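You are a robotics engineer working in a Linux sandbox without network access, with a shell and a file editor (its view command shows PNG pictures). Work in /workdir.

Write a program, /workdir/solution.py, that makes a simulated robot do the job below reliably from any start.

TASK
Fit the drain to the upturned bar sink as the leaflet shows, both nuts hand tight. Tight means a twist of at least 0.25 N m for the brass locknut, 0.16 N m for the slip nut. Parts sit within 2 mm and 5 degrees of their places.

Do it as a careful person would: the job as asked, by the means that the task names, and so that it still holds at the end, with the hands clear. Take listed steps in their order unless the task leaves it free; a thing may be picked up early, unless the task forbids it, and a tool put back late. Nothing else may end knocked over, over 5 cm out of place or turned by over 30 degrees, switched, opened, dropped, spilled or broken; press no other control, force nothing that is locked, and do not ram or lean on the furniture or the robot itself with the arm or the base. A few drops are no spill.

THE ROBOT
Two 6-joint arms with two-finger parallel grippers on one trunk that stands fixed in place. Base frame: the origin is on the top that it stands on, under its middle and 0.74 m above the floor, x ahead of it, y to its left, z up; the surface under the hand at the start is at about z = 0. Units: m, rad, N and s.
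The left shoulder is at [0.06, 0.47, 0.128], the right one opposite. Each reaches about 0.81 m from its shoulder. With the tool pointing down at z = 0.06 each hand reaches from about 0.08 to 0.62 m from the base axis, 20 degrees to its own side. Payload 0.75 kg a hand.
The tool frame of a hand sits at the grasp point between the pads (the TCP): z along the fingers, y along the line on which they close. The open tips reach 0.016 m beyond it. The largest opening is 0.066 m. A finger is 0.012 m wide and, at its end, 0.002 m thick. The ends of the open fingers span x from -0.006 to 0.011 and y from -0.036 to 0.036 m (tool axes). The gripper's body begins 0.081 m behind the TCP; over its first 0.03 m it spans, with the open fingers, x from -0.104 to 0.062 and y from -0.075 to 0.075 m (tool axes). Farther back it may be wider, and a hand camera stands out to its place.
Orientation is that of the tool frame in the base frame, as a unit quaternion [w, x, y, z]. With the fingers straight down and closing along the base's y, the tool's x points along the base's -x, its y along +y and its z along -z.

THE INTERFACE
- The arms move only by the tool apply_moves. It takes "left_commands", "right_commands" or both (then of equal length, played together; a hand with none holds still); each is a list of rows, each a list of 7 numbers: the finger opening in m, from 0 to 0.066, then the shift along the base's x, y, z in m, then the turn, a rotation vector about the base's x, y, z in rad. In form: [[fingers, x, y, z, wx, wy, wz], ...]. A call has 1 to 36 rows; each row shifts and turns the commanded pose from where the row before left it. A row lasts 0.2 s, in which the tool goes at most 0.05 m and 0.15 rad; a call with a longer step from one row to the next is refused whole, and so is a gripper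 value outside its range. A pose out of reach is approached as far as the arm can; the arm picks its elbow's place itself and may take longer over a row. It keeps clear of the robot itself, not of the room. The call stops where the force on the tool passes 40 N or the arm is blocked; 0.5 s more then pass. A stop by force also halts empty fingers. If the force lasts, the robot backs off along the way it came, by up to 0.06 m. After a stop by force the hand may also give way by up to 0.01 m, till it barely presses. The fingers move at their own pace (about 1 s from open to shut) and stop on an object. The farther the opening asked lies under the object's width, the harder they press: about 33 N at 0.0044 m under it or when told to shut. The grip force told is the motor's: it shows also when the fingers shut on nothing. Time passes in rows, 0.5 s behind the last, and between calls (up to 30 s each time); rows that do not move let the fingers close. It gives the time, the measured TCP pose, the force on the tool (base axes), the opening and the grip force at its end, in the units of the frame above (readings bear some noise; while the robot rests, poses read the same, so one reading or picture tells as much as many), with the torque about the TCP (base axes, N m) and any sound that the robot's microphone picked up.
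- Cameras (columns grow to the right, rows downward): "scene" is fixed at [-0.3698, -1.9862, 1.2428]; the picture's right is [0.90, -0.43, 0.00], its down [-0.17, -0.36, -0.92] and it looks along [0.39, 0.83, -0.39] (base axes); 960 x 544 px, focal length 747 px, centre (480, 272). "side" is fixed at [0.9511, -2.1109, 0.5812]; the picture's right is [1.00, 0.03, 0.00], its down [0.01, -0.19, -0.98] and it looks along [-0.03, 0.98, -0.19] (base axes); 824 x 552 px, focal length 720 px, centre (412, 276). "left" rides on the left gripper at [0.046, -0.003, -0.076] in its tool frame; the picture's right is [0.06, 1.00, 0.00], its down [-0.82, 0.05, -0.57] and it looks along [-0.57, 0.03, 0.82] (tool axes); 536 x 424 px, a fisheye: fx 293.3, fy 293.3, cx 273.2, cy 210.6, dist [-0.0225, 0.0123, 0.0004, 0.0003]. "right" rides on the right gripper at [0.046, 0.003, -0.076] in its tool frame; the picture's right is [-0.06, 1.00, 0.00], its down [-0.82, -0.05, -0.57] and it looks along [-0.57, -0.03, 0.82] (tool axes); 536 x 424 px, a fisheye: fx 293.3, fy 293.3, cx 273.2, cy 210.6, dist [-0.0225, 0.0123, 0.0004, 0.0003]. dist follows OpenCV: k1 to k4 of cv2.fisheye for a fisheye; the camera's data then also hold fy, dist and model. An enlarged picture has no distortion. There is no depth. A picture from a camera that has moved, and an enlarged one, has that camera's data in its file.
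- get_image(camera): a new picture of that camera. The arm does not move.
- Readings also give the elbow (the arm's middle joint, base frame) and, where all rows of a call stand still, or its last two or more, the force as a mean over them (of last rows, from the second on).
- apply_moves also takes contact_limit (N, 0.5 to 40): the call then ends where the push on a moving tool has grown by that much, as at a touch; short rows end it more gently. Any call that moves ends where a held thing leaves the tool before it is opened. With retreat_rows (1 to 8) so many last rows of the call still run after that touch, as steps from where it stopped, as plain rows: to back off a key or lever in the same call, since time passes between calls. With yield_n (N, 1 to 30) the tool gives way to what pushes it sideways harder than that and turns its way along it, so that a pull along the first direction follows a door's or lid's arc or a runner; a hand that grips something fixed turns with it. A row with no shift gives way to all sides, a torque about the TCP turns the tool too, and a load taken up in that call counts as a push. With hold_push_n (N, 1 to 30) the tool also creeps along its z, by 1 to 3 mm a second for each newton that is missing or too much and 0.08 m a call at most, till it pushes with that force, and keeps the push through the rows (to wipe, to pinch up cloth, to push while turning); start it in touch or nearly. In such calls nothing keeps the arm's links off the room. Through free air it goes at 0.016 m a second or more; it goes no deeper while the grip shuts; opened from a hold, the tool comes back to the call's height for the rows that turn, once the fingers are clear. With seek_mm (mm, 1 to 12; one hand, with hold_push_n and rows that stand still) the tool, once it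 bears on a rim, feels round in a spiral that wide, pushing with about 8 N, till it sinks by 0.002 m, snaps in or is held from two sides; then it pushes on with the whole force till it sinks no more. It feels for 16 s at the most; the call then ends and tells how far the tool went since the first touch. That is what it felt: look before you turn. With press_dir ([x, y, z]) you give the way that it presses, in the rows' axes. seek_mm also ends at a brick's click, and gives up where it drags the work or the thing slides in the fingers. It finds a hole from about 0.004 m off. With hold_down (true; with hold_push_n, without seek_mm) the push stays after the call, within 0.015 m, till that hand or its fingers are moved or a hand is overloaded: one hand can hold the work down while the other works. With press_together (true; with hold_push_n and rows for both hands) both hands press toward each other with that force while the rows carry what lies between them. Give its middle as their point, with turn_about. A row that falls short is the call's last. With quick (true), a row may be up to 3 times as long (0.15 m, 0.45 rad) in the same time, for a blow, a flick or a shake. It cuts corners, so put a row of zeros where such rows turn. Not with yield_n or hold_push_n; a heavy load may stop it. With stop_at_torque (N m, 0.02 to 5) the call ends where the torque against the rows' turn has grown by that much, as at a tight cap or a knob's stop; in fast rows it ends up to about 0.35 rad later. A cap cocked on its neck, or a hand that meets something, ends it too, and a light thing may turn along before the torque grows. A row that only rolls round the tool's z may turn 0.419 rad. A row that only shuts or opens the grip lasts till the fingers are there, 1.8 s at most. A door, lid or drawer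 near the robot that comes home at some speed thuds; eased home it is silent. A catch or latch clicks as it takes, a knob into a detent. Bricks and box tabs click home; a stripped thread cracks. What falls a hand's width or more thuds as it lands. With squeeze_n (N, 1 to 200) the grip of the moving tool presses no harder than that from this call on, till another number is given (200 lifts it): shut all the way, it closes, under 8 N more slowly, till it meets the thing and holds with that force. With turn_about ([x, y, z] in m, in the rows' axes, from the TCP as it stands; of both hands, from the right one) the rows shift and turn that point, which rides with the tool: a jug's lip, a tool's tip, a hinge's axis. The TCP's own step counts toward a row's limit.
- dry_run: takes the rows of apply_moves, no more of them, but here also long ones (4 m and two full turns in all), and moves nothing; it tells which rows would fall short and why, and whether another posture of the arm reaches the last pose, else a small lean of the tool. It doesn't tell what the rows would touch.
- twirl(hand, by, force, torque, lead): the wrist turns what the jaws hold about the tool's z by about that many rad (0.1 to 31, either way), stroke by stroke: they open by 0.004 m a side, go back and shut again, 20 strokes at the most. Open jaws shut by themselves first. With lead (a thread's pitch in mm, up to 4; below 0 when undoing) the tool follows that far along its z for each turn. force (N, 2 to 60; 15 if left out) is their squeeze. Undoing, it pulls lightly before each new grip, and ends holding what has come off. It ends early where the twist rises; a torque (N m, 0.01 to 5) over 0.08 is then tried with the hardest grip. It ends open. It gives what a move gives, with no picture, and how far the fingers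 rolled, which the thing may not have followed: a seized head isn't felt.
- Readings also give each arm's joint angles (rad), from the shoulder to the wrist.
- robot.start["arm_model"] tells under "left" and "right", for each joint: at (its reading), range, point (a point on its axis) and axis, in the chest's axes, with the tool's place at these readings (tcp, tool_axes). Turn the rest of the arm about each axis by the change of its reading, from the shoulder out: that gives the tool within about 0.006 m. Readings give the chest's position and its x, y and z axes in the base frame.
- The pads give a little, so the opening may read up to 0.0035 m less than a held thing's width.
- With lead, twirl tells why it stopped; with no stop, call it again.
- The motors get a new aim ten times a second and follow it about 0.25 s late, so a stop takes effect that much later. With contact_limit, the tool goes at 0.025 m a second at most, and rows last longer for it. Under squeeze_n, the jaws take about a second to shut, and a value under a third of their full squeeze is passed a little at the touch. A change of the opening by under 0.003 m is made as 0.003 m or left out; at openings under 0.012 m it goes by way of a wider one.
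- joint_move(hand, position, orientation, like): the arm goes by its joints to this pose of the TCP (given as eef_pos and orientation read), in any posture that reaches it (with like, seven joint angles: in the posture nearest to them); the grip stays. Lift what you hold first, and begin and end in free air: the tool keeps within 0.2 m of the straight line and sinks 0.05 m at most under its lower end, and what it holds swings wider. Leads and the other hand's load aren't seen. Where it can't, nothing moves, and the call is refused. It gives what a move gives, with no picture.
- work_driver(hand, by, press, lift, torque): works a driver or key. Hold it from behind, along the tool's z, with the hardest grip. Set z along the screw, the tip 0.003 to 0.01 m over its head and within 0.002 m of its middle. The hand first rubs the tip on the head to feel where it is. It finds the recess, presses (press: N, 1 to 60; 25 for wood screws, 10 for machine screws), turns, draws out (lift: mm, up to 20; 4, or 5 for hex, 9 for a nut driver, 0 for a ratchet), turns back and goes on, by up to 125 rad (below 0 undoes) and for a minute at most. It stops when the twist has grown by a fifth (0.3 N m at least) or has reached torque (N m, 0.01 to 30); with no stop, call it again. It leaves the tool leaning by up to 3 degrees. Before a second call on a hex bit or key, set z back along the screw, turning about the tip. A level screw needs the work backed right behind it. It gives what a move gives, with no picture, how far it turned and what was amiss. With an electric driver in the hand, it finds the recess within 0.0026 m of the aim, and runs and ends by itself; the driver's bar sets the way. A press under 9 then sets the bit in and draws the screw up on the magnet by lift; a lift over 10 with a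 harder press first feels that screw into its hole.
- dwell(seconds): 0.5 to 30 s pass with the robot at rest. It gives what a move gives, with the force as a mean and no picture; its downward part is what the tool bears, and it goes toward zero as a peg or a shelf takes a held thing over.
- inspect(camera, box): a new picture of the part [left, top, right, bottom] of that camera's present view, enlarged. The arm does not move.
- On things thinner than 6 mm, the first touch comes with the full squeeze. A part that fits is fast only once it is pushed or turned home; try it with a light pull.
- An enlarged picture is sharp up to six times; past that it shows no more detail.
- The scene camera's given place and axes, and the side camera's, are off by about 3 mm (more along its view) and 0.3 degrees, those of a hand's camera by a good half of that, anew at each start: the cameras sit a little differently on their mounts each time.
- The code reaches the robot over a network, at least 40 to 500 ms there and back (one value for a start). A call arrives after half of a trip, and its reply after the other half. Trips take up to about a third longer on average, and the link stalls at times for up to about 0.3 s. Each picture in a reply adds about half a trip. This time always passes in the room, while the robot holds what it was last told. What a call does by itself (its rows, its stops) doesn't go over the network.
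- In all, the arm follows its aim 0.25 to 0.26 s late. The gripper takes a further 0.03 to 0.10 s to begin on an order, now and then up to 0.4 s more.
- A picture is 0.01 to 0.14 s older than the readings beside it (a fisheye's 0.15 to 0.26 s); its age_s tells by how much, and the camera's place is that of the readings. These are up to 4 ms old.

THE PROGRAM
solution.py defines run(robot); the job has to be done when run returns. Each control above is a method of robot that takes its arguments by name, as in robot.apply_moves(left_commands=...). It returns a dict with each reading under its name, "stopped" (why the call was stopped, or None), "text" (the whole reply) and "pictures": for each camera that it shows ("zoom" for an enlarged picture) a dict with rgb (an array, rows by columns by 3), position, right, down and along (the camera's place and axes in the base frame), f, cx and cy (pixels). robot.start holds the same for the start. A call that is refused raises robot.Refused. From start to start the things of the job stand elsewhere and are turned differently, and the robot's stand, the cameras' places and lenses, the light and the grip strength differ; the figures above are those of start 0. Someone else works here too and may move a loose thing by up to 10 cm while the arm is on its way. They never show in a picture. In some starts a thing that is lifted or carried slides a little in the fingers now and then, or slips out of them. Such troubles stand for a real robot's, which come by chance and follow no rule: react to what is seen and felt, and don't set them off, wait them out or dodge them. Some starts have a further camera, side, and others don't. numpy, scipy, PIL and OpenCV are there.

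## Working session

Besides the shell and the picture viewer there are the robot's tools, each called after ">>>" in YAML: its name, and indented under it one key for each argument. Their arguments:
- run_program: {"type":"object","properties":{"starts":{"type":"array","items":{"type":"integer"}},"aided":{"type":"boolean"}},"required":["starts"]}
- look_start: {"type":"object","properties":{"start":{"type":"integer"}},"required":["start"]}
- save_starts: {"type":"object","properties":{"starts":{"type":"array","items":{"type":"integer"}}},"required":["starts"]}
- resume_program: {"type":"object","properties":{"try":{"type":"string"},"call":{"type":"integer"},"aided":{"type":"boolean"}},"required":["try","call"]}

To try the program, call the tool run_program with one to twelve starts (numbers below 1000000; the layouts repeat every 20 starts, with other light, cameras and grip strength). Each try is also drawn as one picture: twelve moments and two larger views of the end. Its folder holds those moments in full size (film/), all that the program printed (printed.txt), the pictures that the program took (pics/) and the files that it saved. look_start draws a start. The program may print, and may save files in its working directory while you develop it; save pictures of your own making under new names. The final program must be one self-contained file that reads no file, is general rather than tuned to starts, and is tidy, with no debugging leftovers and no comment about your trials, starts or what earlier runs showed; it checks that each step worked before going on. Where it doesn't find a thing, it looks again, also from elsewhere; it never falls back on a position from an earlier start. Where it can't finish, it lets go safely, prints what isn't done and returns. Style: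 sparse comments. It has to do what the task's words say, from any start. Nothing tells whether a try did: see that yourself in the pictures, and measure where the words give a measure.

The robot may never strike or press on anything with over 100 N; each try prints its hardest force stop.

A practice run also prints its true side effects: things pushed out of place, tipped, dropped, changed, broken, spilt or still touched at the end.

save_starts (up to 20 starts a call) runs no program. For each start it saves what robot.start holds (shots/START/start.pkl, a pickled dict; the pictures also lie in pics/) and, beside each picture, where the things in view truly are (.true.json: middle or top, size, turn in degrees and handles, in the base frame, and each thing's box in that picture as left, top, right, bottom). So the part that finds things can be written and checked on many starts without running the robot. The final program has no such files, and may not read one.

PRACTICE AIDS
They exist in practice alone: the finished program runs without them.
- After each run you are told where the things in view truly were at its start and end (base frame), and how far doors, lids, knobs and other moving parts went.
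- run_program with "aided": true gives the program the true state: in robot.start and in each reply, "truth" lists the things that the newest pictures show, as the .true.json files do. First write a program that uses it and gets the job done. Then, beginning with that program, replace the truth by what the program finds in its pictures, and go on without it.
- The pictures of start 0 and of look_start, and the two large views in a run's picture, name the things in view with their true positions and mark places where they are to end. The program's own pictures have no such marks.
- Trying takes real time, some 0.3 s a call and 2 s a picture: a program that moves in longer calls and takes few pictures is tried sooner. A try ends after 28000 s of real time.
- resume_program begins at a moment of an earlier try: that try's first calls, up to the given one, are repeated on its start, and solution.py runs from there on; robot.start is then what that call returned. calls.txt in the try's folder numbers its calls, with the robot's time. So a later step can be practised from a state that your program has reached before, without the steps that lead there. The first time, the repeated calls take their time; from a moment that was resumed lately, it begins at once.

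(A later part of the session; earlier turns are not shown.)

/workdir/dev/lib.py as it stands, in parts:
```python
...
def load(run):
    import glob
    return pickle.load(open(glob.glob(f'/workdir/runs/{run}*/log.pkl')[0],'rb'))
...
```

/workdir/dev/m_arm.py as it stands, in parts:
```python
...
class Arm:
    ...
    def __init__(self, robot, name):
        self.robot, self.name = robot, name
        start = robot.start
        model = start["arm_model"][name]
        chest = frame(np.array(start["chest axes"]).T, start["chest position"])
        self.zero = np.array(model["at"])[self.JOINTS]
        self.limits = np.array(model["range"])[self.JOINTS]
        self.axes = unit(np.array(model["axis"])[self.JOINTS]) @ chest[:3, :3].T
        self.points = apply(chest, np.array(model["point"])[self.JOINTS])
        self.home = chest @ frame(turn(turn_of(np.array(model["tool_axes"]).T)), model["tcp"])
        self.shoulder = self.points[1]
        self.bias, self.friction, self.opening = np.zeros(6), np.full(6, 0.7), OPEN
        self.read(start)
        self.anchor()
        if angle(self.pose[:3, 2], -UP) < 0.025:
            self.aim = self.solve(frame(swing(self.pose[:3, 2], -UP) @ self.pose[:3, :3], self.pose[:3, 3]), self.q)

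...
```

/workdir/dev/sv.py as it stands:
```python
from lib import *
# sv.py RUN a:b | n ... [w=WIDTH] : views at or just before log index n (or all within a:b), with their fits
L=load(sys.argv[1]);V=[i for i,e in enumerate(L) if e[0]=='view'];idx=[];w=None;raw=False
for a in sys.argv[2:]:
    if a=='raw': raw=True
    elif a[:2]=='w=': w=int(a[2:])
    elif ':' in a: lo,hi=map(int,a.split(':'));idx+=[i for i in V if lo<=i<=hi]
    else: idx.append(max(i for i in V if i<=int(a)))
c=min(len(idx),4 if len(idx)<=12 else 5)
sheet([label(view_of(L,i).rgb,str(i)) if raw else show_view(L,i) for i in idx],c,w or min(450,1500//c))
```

>>> run_program:
  starts: [104,111,107,105,108,106]
  aided: true

```text
start 104: the program ran to its end; ended at 989 s after 583 calls; force stops 0; side effects: none; picture: runs/070_start104/film.png
truly, at the start (base frame, m): drain gasket middle [0.172, -0.156, 0.023], turned -92.0 degrees; friction washer middle [0.169, -0.252, 0.022], turned -92.0 degrees; flanged tailpiece middle [0.344, -0.21, 0.058], turned -92.0 degrees; brass locknut middle [0.25, -0.193, 0.019], turned -102.0 degrees; slip nut middle [0.325, -0.282, 0.022], turned -61.0 degrees; drain parts board middle [0.254, -0.207, 0.01], turned -92.0 degrees; sink drain leaflet middle [0.505, -0.14, 0.133], turned -91.0 degrees
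truly, at the end (base frame, m): drain gasket middle [0.252, 0.041, 0.107], turned -98.0 degrees; friction washer middle [0.252, 0.04, 0.111], turned -38.0 degrees; flanged tailpiece middle [0.252, 0.041, 0.197], turned -66.0 degrees; brass locknut middle [0.252, 0.04, 0.119], turned -70.0 degrees; slip nut middle [0.252, 0.04, 0.149], turned 0.0 degrees; drain parts board middle [0.253, -0.208, 0.01], turned -92.0 degrees; sink drain leaflet middle [0.505, -0.14, 0.133], turned -91.0 degrees
real 1524 cpu 34 pictures 206

start 111: the program ran to its end; ended at 1173 s after 671 calls; force stops 0; side effects: none; picture: runs/070_start111/film.png
truly, at the start (base frame, m): drain gasket middle [0.169, -0.122, 0.023], turned -90.0 degrees; friction washer middle [0.169, -0.218, 0.022], turned -90.0 degrees; flanged tailpiece middle [0.342, -0.17, 0.058], turned -90.0 degrees; brass locknut middle [0.282, -0.089, 0.019], turned -12.0 degrees; slip nut middle [0.284, -0.26, 0.022], turned 178.0 degrees; sink drain leaflet middle [0.511, -0.201, 0.133], turned -92.0 degrees; drain parts board middle [0.252, -0.17, 0.01], turned -90.0 degrees
truly, at the end (base frame, m): drain gasket middle [0.251, 0.093, 0.107], turned -58.0 degrees; friction washer middle [0.251, 0.094, 0.111], turned -37.0 degrees; flanged tailpiece middle [0.25, 0.094, 0.197], turned -63.0 degrees; brass locknut middle [0.25, 0.094, 0.119], turned 29.0 degrees; slip nut middle [0.25, 0.094, 0.149], turned -147.0 degrees; sink drain leaflet middle [0.511, -0.201, 0.133], turned -92.0 degrees; drain parts board middle [0.252, -0.171, 0.01], turned -90.0 degrees; upturned bar sink middle [0.25, 0.094, 0.076], turned -91.0 degrees
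Trying again: the slip nut sits badly in the fingers.
Trying again: the slip nut sits badly in the fingers.
Trying again: the slip nut is not where it was.
Trying again: the slip nut sits badly in the fingers.
Trying again: the slip nut sits badly in the fingers.
real 1565 cpu 40 pictures 237

start 107: the program ran to its end; ended at 1295 s after 806 calls; force stops 0; side effects: none; picture: runs/070_start107/film.png
truly, at the start (base frame, m): drain gasket middle [0.212, -0.069, 0.023], turned -86.0 degrees; friction washer middle [0.218, -0.165, 0.022], turned -86.0 degrees; flanged tailpiece middle [0.388, -0.106, 0.058], turned -86.0 degrees; brass locknut middle [0.31, -0.062, 0.019], turned -86.0 degrees; slip nut middle [0.369, -0.212, 0.018], turned -27.0 degrees; upturned bar sink middle [0.302, 0.14, 0.076], turned -90.0 degrees; sink drain leaflet middle [0.564, -0.183, 0.133], turned -86.0 degrees; drain parts board middle [0.298, -0.111, 0.01], turned -86.0 degrees
truly, at the end (base frame, m): drain gasket middle [0.301, 0.14, 0.107], turned -56.0 degrees; friction washer middle [0.301, 0.142, 0.111], turned -40.0 degrees; flanged tailpiece middle [0.301, 0.142, 0.197], turned -85.0 degrees; brass locknut middle [0.301, 0.142, 0.119], turned -68.0 degrees; slip nut middle [0.301, 0.142, 0.149], turned -113.0 degrees; upturned bar sink middle [0.301, 0.142, 0.076], turned -90.0 degrees; sink drain leaflet middle [0.564, -0.183, 0.133], turned -86.0 degrees
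Trying again: the slip nut does not go in.
Trying again: the tailpiece gives way.
real 1781 cpu 48 pictures 314

start 105: the program ran to its end; ended at 775 s after 527 calls; force stops 0; side effects: none; picture: runs/070_start105/film.png
truly, at the start (base frame, m): drain gasket middle [0.126, -0.092, 0.023], turned -85.0 degrees; friction washer middle [0.135, -0.187, 0.022], turned -85.0 degrees; flanged tailpiece middle [0.303, -0.124, 0.058], turned -85.0 degrees; brass locknut middle [0.201, -0.069, 0.019], turned -4.0 degrees; slip nut middle [0.319, -0.229, 0.018], turned 13.0 degrees; sink drain leaflet middle [0.47, -0.151, 0.133], turned -89.0 degrees; drain parts board middle [0.213, -0.132, 0.01], turned -85.0 degrees; screen panel middle [0.71, 0.37, 0.149], turned -90.0 degrees
truly, at the end (base frame, m): drain gasket middle [0.202, 0.137, 0.142], turned -121.0 degrees; friction washer middle [0.135, -0.187, 0.022], turned -85.0 degrees; flanged tailpiece middle [0.303, -0.124, 0.058], turned -85.0 degrees; brass locknut middle [0.201, -0.069, 0.019], turned -4.0 degrees; slip nut middle [0.319, -0.229, 0.018], turned 13.0 degrees; upturned bar sink middle [0.202, 0.14, 0.076], turned -90.0 degrees; sink drain leaflet middle [0.47, -0.151, 0.133], turned -89.0 degrees; screen panel middle [0.71, 0.37, 0.149], turned -90.0 degrees; drain parts board middle [0.213, -0.132, 0.01], turned -85.0 degrees
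Trying again: the gasket is not to be seen.
Trying again: the gasket is not to be seen.
Trying again: the gasket is not to be seen.
Not done: the gasket is not fitted.
Not done: the washer is not fitted.
Not done: the locknut is not fitted.
Not done: the tailpiece is not fitted.
Not done: the slip nut is not fitted.
real 906 cpu 81 pictures 265

start 108: the program ran to its end; ended at 1025 s after 644 calls; force stops 0; side effects: none; picture: runs/070_start108/film.png
truly, at the start (base frame, m): drain gasket middle [0.17, -0.113, 0.023], turned -92.0 degrees; friction washer middle [0.166, -0.209, 0.022], turned -92.0 degrees; flanged tailpiece middle [0.341, -0.169, 0.058], turned -92.0 degrees; brass locknut middle [0.37, -0.261, 0.015], turned -15.0 degrees; slip nut middle [0.37, -0.095, 0.022], turned 117.0 degrees; sink drain leaflet middle [0.522, -0.2, 0.133], turned -90.0 degrees; drain parts board middle [0.251, -0.165, 0.01], turned -92.0 degrees
truly, at the end (base frame, m): drain gasket middle [0.252, 0.091, 0.107], turned -72.0 degrees; friction washer middle [0.252, 0.091, 0.111], turned -44.0 degrees; flanged tailpiece middle [0.252, 0.09, 0.197], turned -58.0 degrees; brass locknut middle [0.252, 0.091, 0.119], turned 84.0 degrees; slip nut middle [0.252, 0.091, 0.149], turned 152.0 degrees; sink drain leaflet middle [0.522, -0.2, 0.133], turned -90.0 degrees; drain parts board middle [0.251, -0.165, 0.01], turned -92.0 degrees
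real 1513 cpu 42 pictures 248

start 106: the program ran to its end; ended at 863 s after 594 calls; force stops 0; side effects: none; picture: runs/070_start106/film.png
truly, at the start (base frame, m): drain gasket middle [0.219, -0.072, 0.023], turned -90.0 degrees; friction washer middle [0.219, -0.168, 0.022], turned -90.0 degrees; flanged tailpiece middle [0.392, -0.12, 0.058], turned -90.0 degrees; brass locknut middle [0.322, -0.048, 0.019], turned 104.0 degrees; slip nut middle [0.31, -0.194, 0.022], turned -109.0 degrees; upturned bar sink middle [0.302, 0.14, 0.076], turned -90.0 degrees; drain parts board middle [0.302, -0.12, 0.01], turned -90.0 degrees; sink drain leaflet middle [0.561, -0.127, 0.133], turned -86.0 degrees
truly, at the end (base frame, m): drain gasket middle [0.3, 0.141, 0.107], turned -56.0 degrees; friction washer middle [0.3, 0.141, 0.111], turned -36.0 degrees; flanged tailpiece middle [0.3, 0.143, 0.197], turned -83.0 degrees; brass locknut middle [0.3, 0.142, 0.119], turned 132.0 degrees; slip nut middle [0.3, 0.142, 0.149], turned -155.0 degrees; upturned bar sink middle [0.3, 0.142, 0.076], turned -90.0 degrees; drain parts board middle [0.302, -0.12, 0.01], turned -90.0 degrees
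real 1332 cpu 35 pictures 214
```

```bash
cd /workdir/dev; t=../runs/070_start105/trace.txt; grep -n -B14 -A14 "gask_down" $t | cut -c1-230; grep -c "on drain" $t
```

```text
36-[56 L135 88s]   down [ 0.4 -0.   2.3] [-1.1 -1.3  1.4]
37-[57 L143 88s]   sight 0.53 [127.8 -91.6  24. ] 0.81 err (array([ 1.8,  0.4, -0.5]), 0) F [-1.1 -1.3  1.4]
38-[57 L143 88s]   off [-1.5  0.1 -1.8] [-0.1 -0.   2.4]
39-[60 L149 94s]   held 0.51 [ 2.4 25.7  8.9] [-40.3  -0.2] 5.60
40-[62 L154 99s]   held 0.53 [ 2.4 25.7  8.9] [-40.1  -0.2] 5.60
41-[64 L160 99s] sink 0.72 [201.4 141.3 150.3] [-0.3 -0.   0.9]
42-[65 L165 99s]   rel [-2.4  3.7 37.3] [ 0.3 -0.6] 0.52 0.67 H [ 4.4 25.8 11.2] S [201.3 141.2 150.3] [-0.2 -0.1] F [ -3.2 -13.9  -3.8]
43-[66 L166 103s] SNAP gask_over 66
44-[67 L171 103s]   rel [ 1.7  0.8 16.6] [1.7 0.4] 0.46 0.72 H [ 4.1 26.2 12.4] S [201.3 140.9 150.7] [-0.6 -0. ] F [ 4.3 11.7  1.6]
45-[69 L177 105s]   rel [ 0.1  0.4 15.3] [2.6 0.2] 0.44 0.69 H [ 4.  26.3 12.4] S [201.4 140.8 150.4] [-0.7 -0. ] F [ 3.7 13.5  2.6]
46-[71 L183 107s]   rel [-0.3 -1.1 10.8] [2.5 0.8] 0.41 0.69 H [ 4.1 26.2 12.2] S [201.5 140.9 150.2] [-0.4  0. ] F [ 4.5 13.4  2.5]
47-[73 L189 109s]   rel [-2.5  2.4  8.5] [3.  0.4] 0.49 0.70 H [ 3.1 27.8 15.1] S [201.3 140.6 150. ] [-0.3  0.1] F [ 2.6 10.5  0.5]
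48-[75 L195 111s]   rel [0.7 0.3 7.3] [2.  0.9] 0.46 0.70 H [ 2.9 27.8 15.2] S [201.2 140.8 150.2] [-0.3 -0.1] F [ 0.  -0.8 -5.3]
49-[77 L201 113s]   rel [-0.5  0.1  8.1] [2.4 0.9] 0.47 0.72 H [ 2.9 27.9 15.3] S [201.2 140.6 150.4] [-0.3 -0. ] F [-0.5 -0.5 -3.8]
50:[77 L201 113s] SNAP gask_down 77
51-[83 L211 121s] sink 0.69 [201.2 140.1 150.5] [-0.   0.   0.9]
52-[84 L228 121s]   on drain gasket 0.71 0.99 [ 1.2 -0.5 -9.1] [  5.1 -27.1] [18.8 26.6 24.5 31.6 22.8 19.2 27.1 20.4 70.7 30.4 28.4 24.  25.7 69.4] ([0.202, 0.138, 0.141], [0.119, 0.164], 29)
53-[89 L237 134s] sink 0.67 [200.1 140.2 150.9] [0.2 0.1 0.8]
54-[91 L241 136s]   rel [ 1.8  0.6 11.9] [0.1 0.1]  0.67 H [ 0.  0. 16.] S [200.1 140.1 151. ] [0.2 0.1] F [ 1.5 -5.3  2. ]
55-[93 L245 139s]   rel [-0.8 -0.5 -1. ] [ 0.2 -0. ]  0.72 H [ 0.  0. 16.] S [200.1 140.3 150.8] [0.2 0.1] F [0.9 0.6 5.2]
56-[94 L248 139s]   rel [-0.8 -0.5 -1.1] [0.2 0. ]  0.70 H [ 0.  0. 16.] S [200.1 140.3 150.8] [0.2 0.1] F [0.9 0.6 5.2]
57-[96 L252 141s]   rel [-1.  -0.5 -7.4] [ 0.1 -0.2]  0.66 H [ 0.  0. 16.] S [200.1 140.  150.6] [ 0.2 -0.1] F [0.2 1.3 3.5]
58-[98 L256 143s]   rel [-0.5 -1.2 -9.6] [ 0.6 -0.2]  0.65 H [ 0.  0. 16.] S [200.3 140.2 150.7] [0.2 0.1] F [0.6 0.2 3.1]
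59-[100 L260 145s]   rel [  0.5  -1.2 -10.4] [ 0.8 -0.2]  0.68 H [ 0.  0. 16.] S [200.  140.4 150.9] [0.1 0. ] F [ 0.7 -1.4  4.5]
60-[102 L264 147s]   rel [  0.1  -0.4 -14.3] [ 0.8 -0.3]  0.67 H [ 0.  0. 16.] S [200.2 140.  150.7] [0.2 0.1] F [ 0.7 -0.5  2.4]
61-[102 L264 147s]     ring ([0.203, 0.138, 0.141], [0.119, 0.163], 28)
62-[104 L268 149s]   rel [ -0.9   0.5 -18.2] [ 0.6 -0.2]  0.63 H [ 0.  0. 16.] S [200.2 140.1 150.8] [ 0.2 -0.1] F [ 1.5 -1.1  3.1]
63-[104 L268 149s]     ring ([0.202, 0.138, 0.141], [0.119, 0.164], 29)
64-[106 L272 151s]   rel [ -0.1  -0.3 -19.9] [ 0.8 -0.6]  0.63 H [ 0.  0. 16.] S [200.  140.1 150.9] [ 0.1 -0.3] F [-0.5 -2.4 12. ]
18
```

```bash
cd /workdir/dev; t=../runs/070_start111/trace.txt; sed -n '/SNAP tail_on/,$p' $t | grep -vE "  (nut|swung|rel) " | cut -c1-200 | head -70
```

```text
[358 L758 601s] SNAP tail_on 358
[358 L758 601s] plan slip nut 0.65 right 34.38 8.58
[362 L766 609s]   sight 0.73 [ 284.  -264.3   30.4] 0.71 err (array([ 0.9, -3.3, -0.7]), 0) F [ 3.2  8.5 -0.5]
[364 L770 612s]   sight 0.69 [ 283.7 -264.7   30.4] 0.92 err (array([ 0.6, -3.6, -0.7]), 0) F [-0.5  1.4  3.4]
[366 L774 614s]   sight 0.66 [ 283.5 -264.5   30.2] 1.22 err (array([ 0.3, -3.4, -1. ]), 0) F [-1.4  2.1  4.6]
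[371 L779 622s]   down [0.6 0.6 0.7] [-2.1  0.9  1.7]
[372 L782 622s]   sight 0.68 [ 284.2 -264.5   30. ] 0.30 err (array([ 1.1, -3.5, -1.2]), 0) F [-2.1  0.9  1.7]
[372 L782 622s]   off [-1.3  0.8  0.6] [1.3 1.1 0.3]
[375 L787 627s]   held 0.57 [-0.7 -0.5  2.9] [-33.6  -0.2] 49.00
[375 L787 627s] FAILED the slip nut sits badly in the fingers
[376 L788 630s] FAILED the slip nut sits badly in the fingers
[382 L794 643s]   down [ 0.4 -0.5 -0.5] [ 0.7 -0.6  5.1]
[384 L796 647s] plan slip nut 0.44 left 17.19 -60.05
[389 L810 658s]   sight 0.03 [251.4 -97.   29. ] 0.09 err (array([19.4, 90. , -2.2]), 0) F [-2.4  4.4  1.6]
[389 L810 658s] FAILED the slip nut is not where it was
[395 L820 672s] spot slip nut 0.97 0.73 0.98 [ 234.7 -186.    28.5] 0.91 err (array([ 2.6,  1.1, -2.7]), 0)
[395 L820 672s] plan slip nut 0.67 right 34.38 23.98
[399 L828 679s]   sight 0.69 [ 233.1 -189.2   30.3] 0.59 err (array([ 1. , -2.3, -0.8]), 0) F [ 2.1  7.9 -1.3]
[401 L832 682s]   sight 0.65 [ 232.7 -189.2   30.4] 0.76 err (array([ 0.6, -2.2, -0.7]), 0) F [0.1 1.  4.2]
[403 L836 684s]   sight 0.65 [ 232.7 -189.4   30.4] 1.20 err (array([ 0.5, -2.4, -0.8]), 0) F [-1.  -0.8  3.3]
[407 L840 691s]   down [ 0.6 -0.1 -0.6] [0.  1.7 3.3]
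[408 L843 691s]   sight 0.65 [ 232.2 -189.4   30.3] 0.96 err (array([ 0. , -2.5, -0.8]), 0) F [0.  1.7 3.3]
[408 L843 691s]   off [ 0.2 -0.2  0.6] [ 0.3 -0.1 -0.6]
[411 L849 695s]   held 0.50 [-0.5 -0.1  4.4] [-33.4   0.4] 49.80
[411 L849 695s] FAILED the slip nut sits badly in the fingers
[412 L850 699s] FAILED the slip nut sits badly in the fingers
[419 L857 712s]   down [ 0.5  0.5 -0.1] [-0.5 -8.4  0.4]
[421 L859 717s] plan slip nut 0.42 left 17.19 -60.09
[426 L868 728s]   sight 0.79 [ 254.9 -109.2   29.3] 0.52 err (array([ 3.9, -1.1, -1.8]), 0) F [ 1.8 -3.9  4.4]
[428 L872 731s]   sight 0.78 [ 255.1 -109.1   29.1] 0.54 err (array([ 4.1, -1. , -2. ]), 0) F [ 1.9 -4.3  3.4]
[430 L876 733s]   sight 0.73 [ 255.1 -109.3   29.4] 0.57 err (array([ 4. , -1.2, -1.8]), 0) F [ 2.4 -6.7  4.6]
[435 L881 741s]   down [ 0.  -1.   1.2] [-0.9  3.2  1.7]
[436 L884 741s]   sight 0.74 [ 255.3 -108.9   29.5] 0.67 err (array([ 4.2, -0.8, -1.7]), 0) F [-0.9  3.2  1.7]
[436 L884 741s]   off [-1.7  0.9 -0.5] [ 1.5 -0.8  0.9]
[439 L889 745s]   held 0.61 [-0.4  0.2 -0.4] [-17.    0.4] 49.80
[441 L893 750s]   held 0.64 [-0.3  0.1 -0.5] [-17.1  -0. ] 49.80
[444 L901 754s] SNAP slip_over 444
[463 L953 775s]   IN? 0.14 [ -0.5  -0.4 -15. ]
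[463 L953 775s] SNAP slip_down 463
[469 L963 785s] sink 0.65 [258.   90.9 151.9] [ 0.1  0.4 -0.3]
[470 L968 785s]   on drain slip nut 0.66 0.31 [ 0.5 -0.9 16.3] [-0.2  0.2] [66.1 66.1] ([0.253, 0.09, 0.158], [0.148, 0.167], 0)
[470 L968 785s] SNAP slip_on 470
[474 L976 790s] sink 0.65 [258.2  89.2 151.9] [ 0.7  0.4 -0.1]
[645 L1261 1123s]    felt -0.03 49.90
[647 L1263 1126s]    felt 0.40 49.90
[649 L1265 1129s]    felt 0.41 49.90
[651 L1267 1132s]    felt 0.48 49.90
[653 L1269 1134s]    felt 0.41 49.90
[655 L1271 1137s]    felt 0.37 49.90
[667 L1289 1162s]    felt 0.67 49.30
[670 L1295 1167s] SNAP slip_tight 670
[671 L1296 1173s] END [([0.251, 0.093, 0.107], [0.105, 0.11], 0), ([0.251, 0.094, 0.111], [0.11, 0.113], 0), ([0.25, 0.094, 0.119], [0.113, 0.126], 0), ([0.25, 0.094, 0.197], [0.143, 0.251], 0), ([0.2
```

```bash
cd /workdir/dev; t=../runs/070_start105/trace.txt; sed -n '64,125p' $t | cut -c1-250; python3 sv.py 070_start105 189 201 214 260 272 >/dev/null
```

```text
[106 L272 151s]   rel [ -0.1  -0.3 -19.9] [ 0.8 -0.6]  0.63 H [ 0.  0. 16.] S [200.  140.1 150.9] [ 0.1 -0.3] F [-0.5 -2.4 12. ]
[106 L272 151s]     ring ([0.202, 0.137, 0.141], [0.118, 0.164], 31)
[108 L276 153s]   rel [ -0.1  -0.1 -20.2] [ 1.3 -1.2]  0.64 H [ 0.  0. 16.] S [200.1 140.  150.7] [0.2 0. ] F [ 0.3 -4.  14. ]
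[108 L276 153s]     ring ([0.202, 0.137, 0.141], [0.118, 0.164], 31)
[110 L280 155s]   rel [ -0.1   0.  -20.2] [ 1.5 -1.3]  0.64 H [ 0.  0. 16.] S [200.1 140.2 150.5] [0.2 0.1] F [ 0.5 -4.8 15.7]
[110 L280 155s]     ring ([0.202, 0.137, 0.141], [0.118, 0.164], 31)
[112 L284 156s]   rel [ -0.1   0.1 -20.6] [ 1.8 -2. ]  0.64 H [ 0.  0. 16.] S [200.4 140.  150.8] [0.2 0.1] F [ 1.3 -6.9 18. ]
[112 L284 156s]     ring ([0.202, 0.137, 0.141], [0.118, 0.164], 31)
[117 L293 164s] sink 0.77 [201.1 143.2 150.1] [0.3 0.  1. ]
[118 L310 164s]   on drain gasket 0.27 0.55 [ 0.3 -0.4 -7.7] [  6.5 -24.4] [ 6.7 15.   9.5 17.3 14.4 18.5 15.4 12.6 26.5 14.1 15.9 19.4 18.7 17.7] ([0.202, 0.137, 0.141], [0.118, 0.164], 31)
[121 L317 170s] sink 0.76 [200.1 141.7 150.3] [0.4 0.2 0.8]
[122 L334 170s]   on drain gasket 0.51 0.77 [-0.2 -3.5 -6.3] [  1.6 -29.7] [15.5 22.  16.3 18.9 27.  27.6 17.2 19.7 51.  12.8 12.4 12.3 17.1 26.3] ([0.202, 0.137, 0.141], [0.118, 0.164], 31)
[126 L342 176s] sink 0.68 [200.2 140.2 151.1] [0.3 0.1 0.8]
[128 L346 179s]   rel [-0.9 -1.6 12.2] [0.2 0. ]  0.65 H [ 0.  0. 16.] S [200.4 140.3 150.8] [0.2 0.2] F [ 0.9 -0.4  4.5]
[130 L350 182s]   rel [-0.1  1.7 -3.3] [-0.2  0.3]  0.66 H [ 0.  0. 16.] S [200.5 140.4 150.8] [0.2 0.2] F [-0.2 -0.3  2.9]
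[131 L353 182s]   rel [-0.1  1.8 -3.5] [-0.2  0.3]  0.68 H [ 0.  0. 16.] S [200.5 140.3 150.7] [0.2 0.2] F [-0.2 -0.3  2.9]
[133 L357 184s]   rel [ 0.8 -0.5 -4.4] [ 0.  -0.3]  0.66 H [ 0.  0. 16.] S [200.3 140.2 150.9] [0.1 0.2] F [0.1 0.8 2.6]
[135 L361 186s]   rel [-1.2  0.1 -8.8] [-0.5 -0.4]  0.66 H [ 0.  0. 16.] S [200.2 140.4 150.8] [0.2 0.2] F [ 1.1 -1.6  2.7]
[137 L365 188s]   rel [  0.6  -1.2 -10.7] [-0.1 -0.9]  0.66 H [ 0.  0. 16.] S [200.5 140.2 150.6] [0.2 0.2] F [-0.1 -1.6  3.5]
[139 L369 190s]   rel [  0.9  -1.5 -12.2] [-0. -1.]  0.69 H [ 0.  0. 16.] S [200.1 140.2 150.7] [0.2 0.2] F [0.2 0.5 3.6]
[139 L369 190s]     ring ([0.202, 0.137, 0.141], [0.118, 0.164], 31)
[141 L373 192s]   rel [  0.4  -0.8 -16.6] [-0.  -1.1]  0.67 H [ 0.  0. 16.] S [200.2 140.2 150.6] [0.2 0.2] F [ 0.  -0.4  4. ]
[141 L373 192s]     ring ([0.202, 0.137, 0.141], [0.118, 0.164], 31)
[143 L377 194s]   rel [ -0.   -0.  -19.7] [-0.1 -1.1]  0.64 H [ 0.  0. 16.] S [200.3 140.  150.7] [0.2 0.1] F [ 0.9 -1.2  3.3]
[143 L377 194s]     ring ([0.202, 0.137, 0.141], [0.118, 0.164], 31)
[145 L381 196s]   rel [  0.   -0.4 -20.2] [ 0.2 -1.1]  0.65 H [ 0.  0. 16.] S [200.4 140.1 150.7] [0.2 0.1] F [ 0.5 -2.6  8.2]
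[145 L381 196s]     ring ([0.202, 0.137, 0.141], [0.118, 0.164], 31)
[147 L385 197s]   rel [ -0.1  -0.4 -20.5] [ 0.2 -1.3]  0.66 H [ 0.  0. 16.] S [200.3 140.1 150.7] [0.2 0.1] F [ 2.7 -5.3 14.3]
[147 L385 197s]     ring ([0.202, 0.137, 0.141], [0.118, 0.164], 31)
[149 L389 199s]   rel [ -0.2  -0.3 -20.8] [ 0.3 -1.6]  0.64 H [ 0.  0. 16.] S [200.2 140.2 150.8] [0.2 0.1] F [ 0.4 -3.4 13.3]
[149 L389 199s]     ring ([0.202, 0.137, 0.141], [0.118, 0.164], 31)
[151 L393 201s]   rel [ -0.2  -0.3 -21.2] [ 0.7 -2.1]  0.65 H [ 0.  0. 16.] S [200.3 140.2 150.8] [0.2 0.1] F [ 1.3 -7.1 20. ]
[151 L393 201s]     ring ([0.202, 0.137, 0.141], [0.118, 0.164], 32)
[156 L402 208s] sink 0.78 [200.9 143.  150.2] [0.3 0.  1. ]
[157 L419 208s]   on drain gasket 0.26 0.58 [ 0.2 -0.4 -7.8] [  5.6 -25.6] [ 3.2 18.7 15.1 12.6 15.5  9.3  8.9 10.  25.8 18.9 15.1 14.7 16.3 24.5] ([0.202, 0.137, 0.141], [0.118, 0.164], 32)
[160 L426 214s] sink 0.76 [200.2 141.7 150.3] [0.4 0.2 0.8]
[161 L443 214s]   on drain gasket 0.66 0.77 [ 1.3 -4.3 -8.4] [  0.4 -30. ] [18.9 20.8 18.5 19.3 18.3 27.4 21.3 19.2 66.5 16.1  9.5 10.8 16.2 27.8] ([0.202, 0.137, 0.141], [0.118, 0.164], 32)
[165 L451 221s] sink 0.69 [200.2 140.4 151.3] [0.3 0.1 0.8]
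[167 L455 224s]   rel [ 0.5  2.5 12. ] [-0.   0.1]  0.66 H [ 0.  0. 16.] S [200.3 140.4 150.9] [0.3 0.2] F [ 0.  -1.1  4. ]
[169 L459 226s]   rel [-1.   0.3 -2.3] [ 0.1 -0.1]  0.66 H [ 0.  0. 16.] S [200.4 140.4 150.8] [0.2 0.2] F [-0.6 -1.2  4.2]
[170 L462 226s]   rel [-1.   0.3 -2.5] [ 0.1 -0.1]  0.65 H [ 0.  0. 16.] S [200.4 140.4 150.7] [0.2 0.2] F [-0.6 -1.2  4.2]
[172 L466 229s]   rel [-0.1 -1.5 -9.2] [ 0.3 -0.6]  0.68 H [ 0.  0. 16.] S [200.3 140.3 150.7] [0.2 0.2] F [ 0.5 -1.2  3.6]
[174 L470 230s]   rel [ -0.4  -0.8 -11.2] [ 0.2 -0.4]  0.66 H [ 0.  0. 16.] S [200.3 140.4 150.5] [0.2 0.1] F [-0.3 -1.3  3.2]
[176 L474 232s]   rel [  0.2  -0.9 -12.7] [ 0.5 -0.5]  0.67 H [ 0.  0. 16.] S [200.3 140.  150.6] [0.2 0.1] F [ 0.8 -0.2  2.7]
[176 L474 232s]     ring ([0.202, 0.137, 0.141], [0.118, 0.164], 32)
[178 L478 234s]   rel [  0.1  -0.7 -14.9] [ 0.5 -0.5]  0.66 H [ 0.  0. 16.] S [200.3 140.2 150.7] [0.2 0. ] F [ 0.1 -0.7  3.3]
[178 L478 234s]     ring ([0.202, 0.137, 0.141], [0.118, 0.164], 32)
[180 L482 236s]   rel [ -0.3   0.  -19.8] [ 0.5 -0.7]  0.65 H [ 0.  0. 16.] S [200.3 140.1 150.7] [0.3 0. ] F [ 0.6 -4.4  5.6]
[180 L482 236s]     ring ([0.202, 0.137, 0.141], [0.118, 0.164], 32)
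[182 L486 238s]   rel [  0.   -0.5 -20.4] [ 0.5 -0.9]  0.65 H [ 0.  0. 16.] S [200.4 140.2 150.7] [ 0.2 -0.1] F [ 1.  -3.6  9. ]
[182 L486 238s]     ring ([0.202, 0.137, 0.141], [0.118, 0.164], 32)
[184 L490 240s]   rel [  0.1  -0.5 -20.8] [ 0.8 -1.3]  0.69 H [ 0.  0. 16.] S [200.2 140.2 150.7] [ 0.2 -0.1] F [ 2.3 -7.3 13.5]
[184 L490 240s]     ring ([0.202, 0.137, 0.141], [0.118, 0.164], 32)
[186 L494 242s]   rel [  0.2  -0.5 -21.1] [ 1.  -1.9]  0.67 H [ 0.  0. 16.] S [199.9 140.2 150.8] [ 0.2 -0.2] F [ 1.7 -5.9 17.5]
[186 L494 242s]     ring ([0.202, 0.137, 0.141], [0.118, 0.164], 32)
[191 L503 249s] sink 0.79 [200.9 142.9 150.3] [0.3 0.  1. ]
[192 L520 249s]   on drain gasket 0.26 0.50 [ 0.1 -0.8 -8. ] [  4.8 -26.3] [15.1 14.9 11.4 18.  21.9 11.6  8.5 11.1 26.4 15.1 18.  17.4 16.5 20.2] ([0.202, 0.137, 0.141], [0.118, 0.164], 32)
[195 L527 255s] sink 0.75 [200.1 141.7 150.3] [0.4 0.2 0.8]
[196 L544 255s]   on drain gasket 0.65 0.78 [ 1.3 -4.5 -8.3] [ -0.8 -30.2] [18.3 20.1 17.1 20.7 24.2 28.7 21.5 16.7 64.5 13.3 12.8 13.5 23.9 27.5] ([0.202, 0.137, 0.141], [0.118, 0.164], 32)
[200 L552 261s] sink 0.65 [200.3 140.2 150.6] [0.3 0.1 0.8]
[202 L556 264s]   rel [-1.6 -1.  11.8] [-0.1  0. ]  0.64 H [ 0.  0. 16.] S [200.1 140.3 151. ] [0.3 0.2] F [ 0.5 -0.5  3.5]
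[204 L560 266s]   rel [ 0.7 -1.  -1.8] [ 0.1 -0.1]  0.67 H [ 0.  0. 16.] S [200.4 140.4 150.7] [0.2 0.2] F [ 0.  -0.3  5. ]
```

View /workdir/pics/m.png

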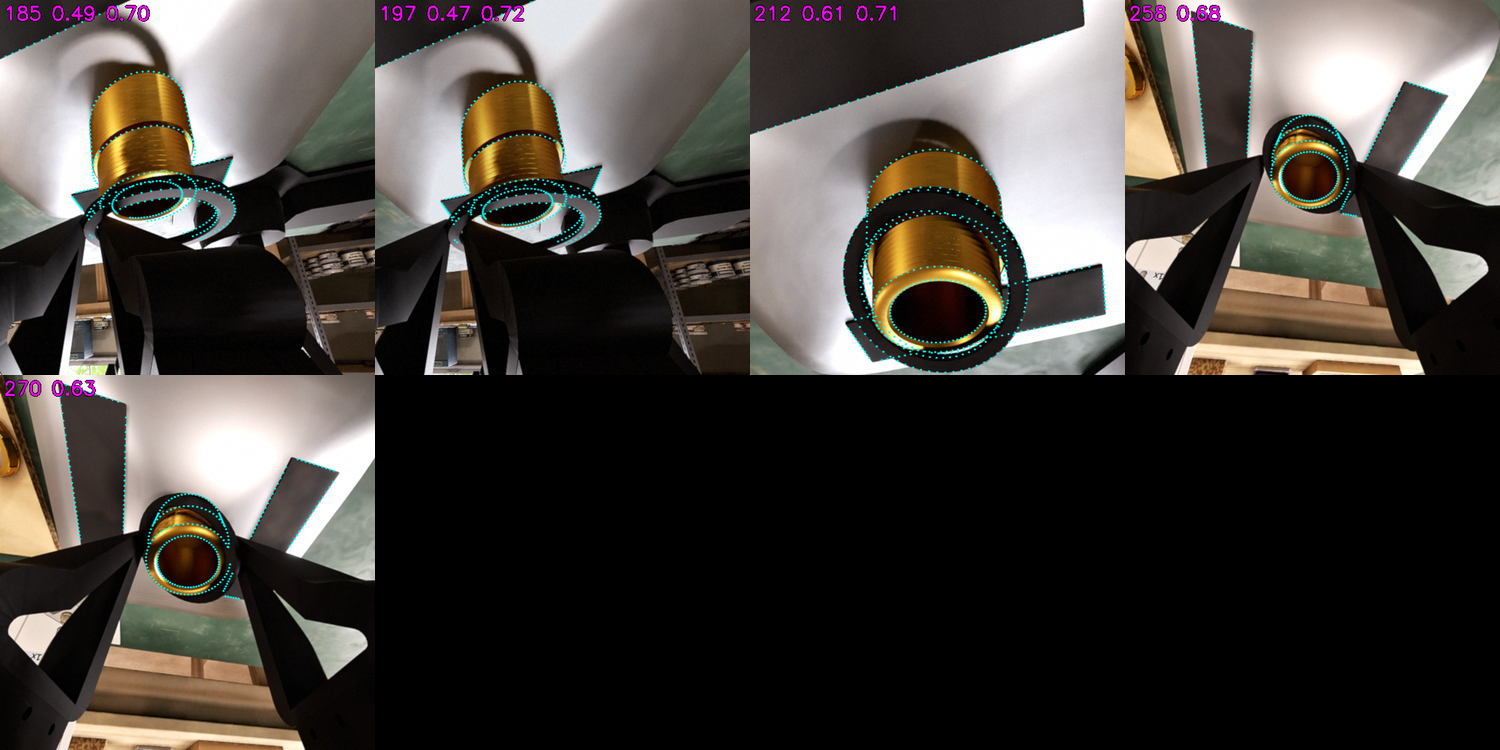

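```bash
cd /workdir/runs/069_start104; ls pics | wc -l; ls pics | grep png | tr '\n' ' ' | cut -c1-3500; echo; awk '$2>380 && $2<560' calls.txt | tr '\n' ';' | cut -c1-3000; grep -n "plan tail\|relay" ../070_start104/trace.txt
```

```text
880
000_left.png 000_right.png 000_scene.png 000_side.png 001_right.png 003_left.png 006_left.png 007_zoom.png 014_left.png 015_zoom.png 018_left.png 019_zoom.png 021_left.png 023_zoom.png 025_left.png 026_zoom.png 036_right.png 037_zoom.png 040_right.png 041_zoom.png 044_right.png 045_zoom.png 047_right.png 048_zoom.png 049_zoom.png 051_zoom.png 052_zoom.png 053_zoom.png 057_right.png 058_zoom.png 061_zoom.png 063_zoom.png 069_zoom.png 073_zoom.png 076_zoom.png 077_right.png 078_zoom.png 079_zoom.png 081_zoom.png 084_zoom.png 086_zoom.png 088_zoom.png 091_zoom.png 093_zoom.png 099_right.png 101_zoom.png 102_zoom.png 106_right.png 107_zoom.png 109_zoom.png 111_zoom.png 117_zoom.png 121_zoom.png 123_zoom.png 124_right.png 125_zoom.png 127_zoom.png 129_zoom.png 131_zoom.png 133_zoom.png 136_zoom.png 138_zoom.png 140_zoom.png 143_zoom.png 149_right.png 150_zoom.png 151_zoom.png 154_right.png 155_zoom.png 157_zoom.png 160_zoom.png 165_zoom.png 169_zoom.png 171_zoom.png 172_right.png 173_zoom.png 174_zoom.png 177_zoom.png 179_zoom.png 181_zoom.png 183_zoom.png 185_zoom.png 188_zoom.png 190_zoom.png 192_zoom.png 199_left.png 200_zoom.png 201_zoom.png 204_left.png 205_zoom.png 208_zoom.png 210_zoom.png 212_zoom.png 213_zoom.png 215_zoom.png 218_zoom.png 220_zoom.png 222_zoom.png 234_zoom.png 236_zoom.png 237_zoom.png 239_zoom.png 251_zoom.png 253_zoom.png 255_zoom.png 257_zoom.png 258_zoom.png 260_zoom.png 262_zoom.png 264_zoom.png 276_zoom.png 278_zoom.png 279_zoom.png 281_zoom.png 293_zoom.png 295_zoom.png 296_zoom.png 313_zoom.png 320_right.png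 321_zoom.png 323_zoom.png 325_zoom.png 327_zoom.png 334_zoom.png 338_zoom.png 347_right.png 348_zoom.png 349_zoom.png 350_zoom.png 351_zoom.png 352_zoom.png 353_zoom.png 357_right.png 358_zoom.png 359_zoom.png 360_zoom.png 361_zoom.png 362_zoom.png 365_right.png 366_zoom.png 367_zoom.png 368_zoom.png 369_zoom.png 370_zoom.png 371_zoom.png 372_zoom.png 375_right.png 376_zoom.png 377_zoom.png 378_zoom.png 379_zoom.png 383_right.png 384_zoom.png 385_zoom.png 386_zoom.png 387_zoom.png 388_zoom.png 389_zoom.png 393_left.png 394_zoom.png 395_zoom.png 396_zoom.png 397_zoom.png 400_left.png 401_zoom.png 402_zoom.png 403_zoom.png 404_zoom.png 405_zoom.png 410_left.png 411_zoom.png 412_zoom.png 413_zoom.png 414_zoom.png 417_left.png 418_zoom.png 419_zoom.png 423_right.png 424_zoom.png 425_zoom.png 426_zoom.png 427_zoom.png 428_zoom.png 429_zoom.png 433_right.png 434_zoom.png 435_zoom.png 436_zoom.png 437_zoom.png 440_right.png 441_zoom.png 442_zoom.png 443_zoom.png 446_right.png 447_zoom.png 448_zoom.png 449_zoom.png 450_zoom.png 451_zoom.png 452_zoom.png 453_zoom.png 454_zoom.png 457_right.png 458_zoom.png 459_zoom.png 460_zoom.png 461_zoom.png 462_zoom.png 463_zoom.png 468_left.png 469_zoom.png 470_zoom.png 471_zoom.png 472_zoom.png 473_zoom.png 476_left.png 477_zoom.png 478_zoom.png 482_left.png 483_zoom.png 484_zoom.png 485_zoom.png 486_zoom.png 487_zoom.png 490_left.png 491_zoom.png 492_zoom.png 493_zoom.png 494_zoom.png 496_zoom.png 497_zoom.png 498_zoom.png 502_right.png 503_zoom.png 504_zoom.png 505_zoom.png 506_zoom.png 507_zoom.png 508_zoom.png 509_zoom.png 512_right.png 513_zoom.png 514_zoom.png 515_zoom.png 516_zoom.png 517_zoom.png 520_right.png 521_zoom.png 522_zoom.png 523_zoom.png 524_zoom.png 525_zoom.png 526_zoom.png 527_zoom.png 531_right.png 532_zoom.png 533_zoom.png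 534_zoom.png 535_zoom.png 538_right.png 539_zoom.png 540_zoom.png 541_zoom.png 542_zoom.png 543_zoom.png 547_left.png 548_zoom.pn

238 380.9 s apply_moves;239 381.2 s inspect;240 381.7 s inspect;241 383.2 s apply_moves;242 383.6 s inspect;243 385.6 s apply_moves;244 387.0 s apply_moves;245 394.9 s apply_moves;246 396.3 s apply_moves;247 404.3 s apply_moves;248 405.8 s apply_moves;249 413.6 s apply_moves;250 415.0 s apply_moves;251 416.2 s apply_moves;252 416.6 s inspect;253 420.2 s apply_moves;254 420.5 s inspect;255 421.1 s inspect;256 423.2 s apply_moves;257 424.6 s apply_moves;258 432.6 s apply_moves;259 434.0 s apply_moves;260 441.9 s apply_moves;261 443.3 s apply_moves;262 450.3 s apply_moves;263 451.7 s apply_moves;264 452.7 s apply_moves;265 454.2 s apply_moves;266 455.2 s apply_moves;267 456.6 s apply_moves;268 457.6 s apply_moves;269 459.1 s apply_moves;270 460.2 s apply_moves;271 460.6 s inspect;272 463.5 s apply_moves;273 470.4 s apply_moves;274 472.0 s apply_moves;275 473.2 s apply_moves;276 476.6 s apply_moves;277 476.8 s get_image;278 477.3 s inspect;279 479.3 s apply_moves;280 479.6 s inspect;281 481.2 s apply_moves;282 481.5 s inspect;283 484.2 s apply_moves;284 484.5 s inspect;285 486.5 s apply_moves;286 488.2 s apply_moves;287 489.6 s apply_moves;288 491.0 s apply_moves;289 492.4 s apply_moves;290 493.7 s apply_moves;291 494.0 s inspect;292 496.0 s apply_moves;293 498.0 s apply_moves;294 498.3 s inspect;295 501.2 s apply_moves;296 503.6 s apply_moves;297 506.0 s apply_moves;298 509.4 s apply_moves;299 511.3 s apply_moves;300 513.8 s apply_moves;301 514.8 s apply_moves;302 517.0 s apply_moves;303 517.4 s get_image;304 518.8 s inspect;305 519.4 s inspect;306 520.6 s inspect;307 521.2 s inspect;308 521.8 s inspect;309 522.4 s inspect;310 523.6 s apply_moves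;311 525.5 s apply_moves;312 525.8 s get_image;313 527.2 s inspect;314 528.4 s inspect;315 529.0 s inspect;316 529.6 s inspect;317 530.2 s inspect;318 531.5 s apply_moves;319 533.7 s apply_moves;320 534.1 s get_image;321 535.6 s inspect;322 536.2 s inspect;323 536.8 s inspect;324 538.1 s inspect;325 538.7 s inspect;326 539.4 s inspect;327 540.0 s inspect;328 541.3 s apply_moves;329 543.7 s apply_moves;330 544.1 s get_image;331 546.0 s inspect;332 546.5 s inspect;333 547.1 s inspect;334 547.7 s inspect;335 549.0 s apply_moves;336 552.2 s apply_moves;337 552.5 s get_image;338 553.9 s inspect;339 554.5 s inspect;340 555.8 s inspect;341 556.4 s inspect;342 557.0 s inspect;343 557.6 s inspect;
151:[265 L555 457s] plan tailpiece 0.30 right 17.19 42.56
```

```bash
cd /workdir/runs/069_start104; python3 - <<'E'
import cv2,json,numpy as np
ims=[]
for n in ('320_right','334_zoom','338_zoom','347_right'):
    im=cv2.imread(f'pics/{n}.png'); im=cv2.resize(im,(int(im.shape[1]*380/im.shape[0]),380)); cv2.putText(im,n,(4,20),0,.7,(255,0,255),2); ims.append(im)
    j=json.load(open(f'pics/{n}.json')); print(n,{k:j[k] for k in j if k in('position','along')})
cv2.imwrite('/workdir/pics/m.png',np.hstack(ims))
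E
cd ../070_start104; sed -n '/plan tailpiece/,/SNAP tail_over/p' trace.txt | cut -c1-200
```

```text
320_right {'position': [0.2921, -0.2531, 0.2168], 'along': [0.5941, 0.5113, -0.621]}
334_zoom {'position': [0.2962, -0.2513, 0.1266], 'along': [0.6014, 0.4933, -0.6286]}
338_zoom {'position': [0.2965, -0.2521, 0.1569], 'along': [0.5936, 0.4841, -0.6429]}
347_right {'position': [0.2076, -0.2278, 0.3519], 'along': [0.3258, 0.4643, -0.8235]}
[265 L555 457s] plan tailpiece 0.30 right 17.19 42.56
[271 L565 471s]   sight 0.63 [ 346.2 -207.4  108.9] 0.22 err (array([ 2.1,  2.5, -3.1]), 0) F [ 0.4 -0.9  4. ]
[273 L569 473s]   sight 0.60 [ 346.3 -207.4  108.9] 0.26 err (array([ 2.2,  2.4, -3.1]), 0) F [6.7 6.7 1.8]
[275 L573 475s]   sight 0.58 [ 346.4 -207.2  109.1] 0.31 err (array([ 2.2,  2.6, -2.9]), 0) F [1.6 0.4 3.5]
[277 L577 478s]   sight 0.50 [ 346.2 -206.7  109.5] 0.47 err (array([ 1.9,  3. , -2.5]), 0) F [1.8 0.6 3.1]
[283 L583 488s]   down [-0.1 -0.2 -0.1] [0.5 0.2 4.8]
[284 L586 488s]   sight 0.58 [ 346.5 -206.4  110. ] 0.82 err (array([ 1.9,  3.1, -2. ]), 0) F [0.5 0.2 4.8]
[284 L586 488s]   off [-0.2 -0.2 -0.8] [ 0.1 -0.1  0.8]
[287 L591 492s]   held 0.60 [-12.3  -0.4 -42.6] [-17.3   0. ] 30.20
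[289 L595 497s]   held 0.71 [-13.    0.  -42.2] [-17.9   0.2] 30.20
[291 L601 497s] sink 0.64 [252.4  42.2 150.7] [0.  0.1 0.7]
[292 L605 497s]   rel [-0.4 -0.  43.8] [-5.3  2.8] 0.72 0.62 H [20.4 -0.4 61. ] S [252.6  42.4 149.7] [0.4 0. ] F [ -4.7 -17.2 -10.6]
[293 L606 502s] SNAP tail_over 293
```

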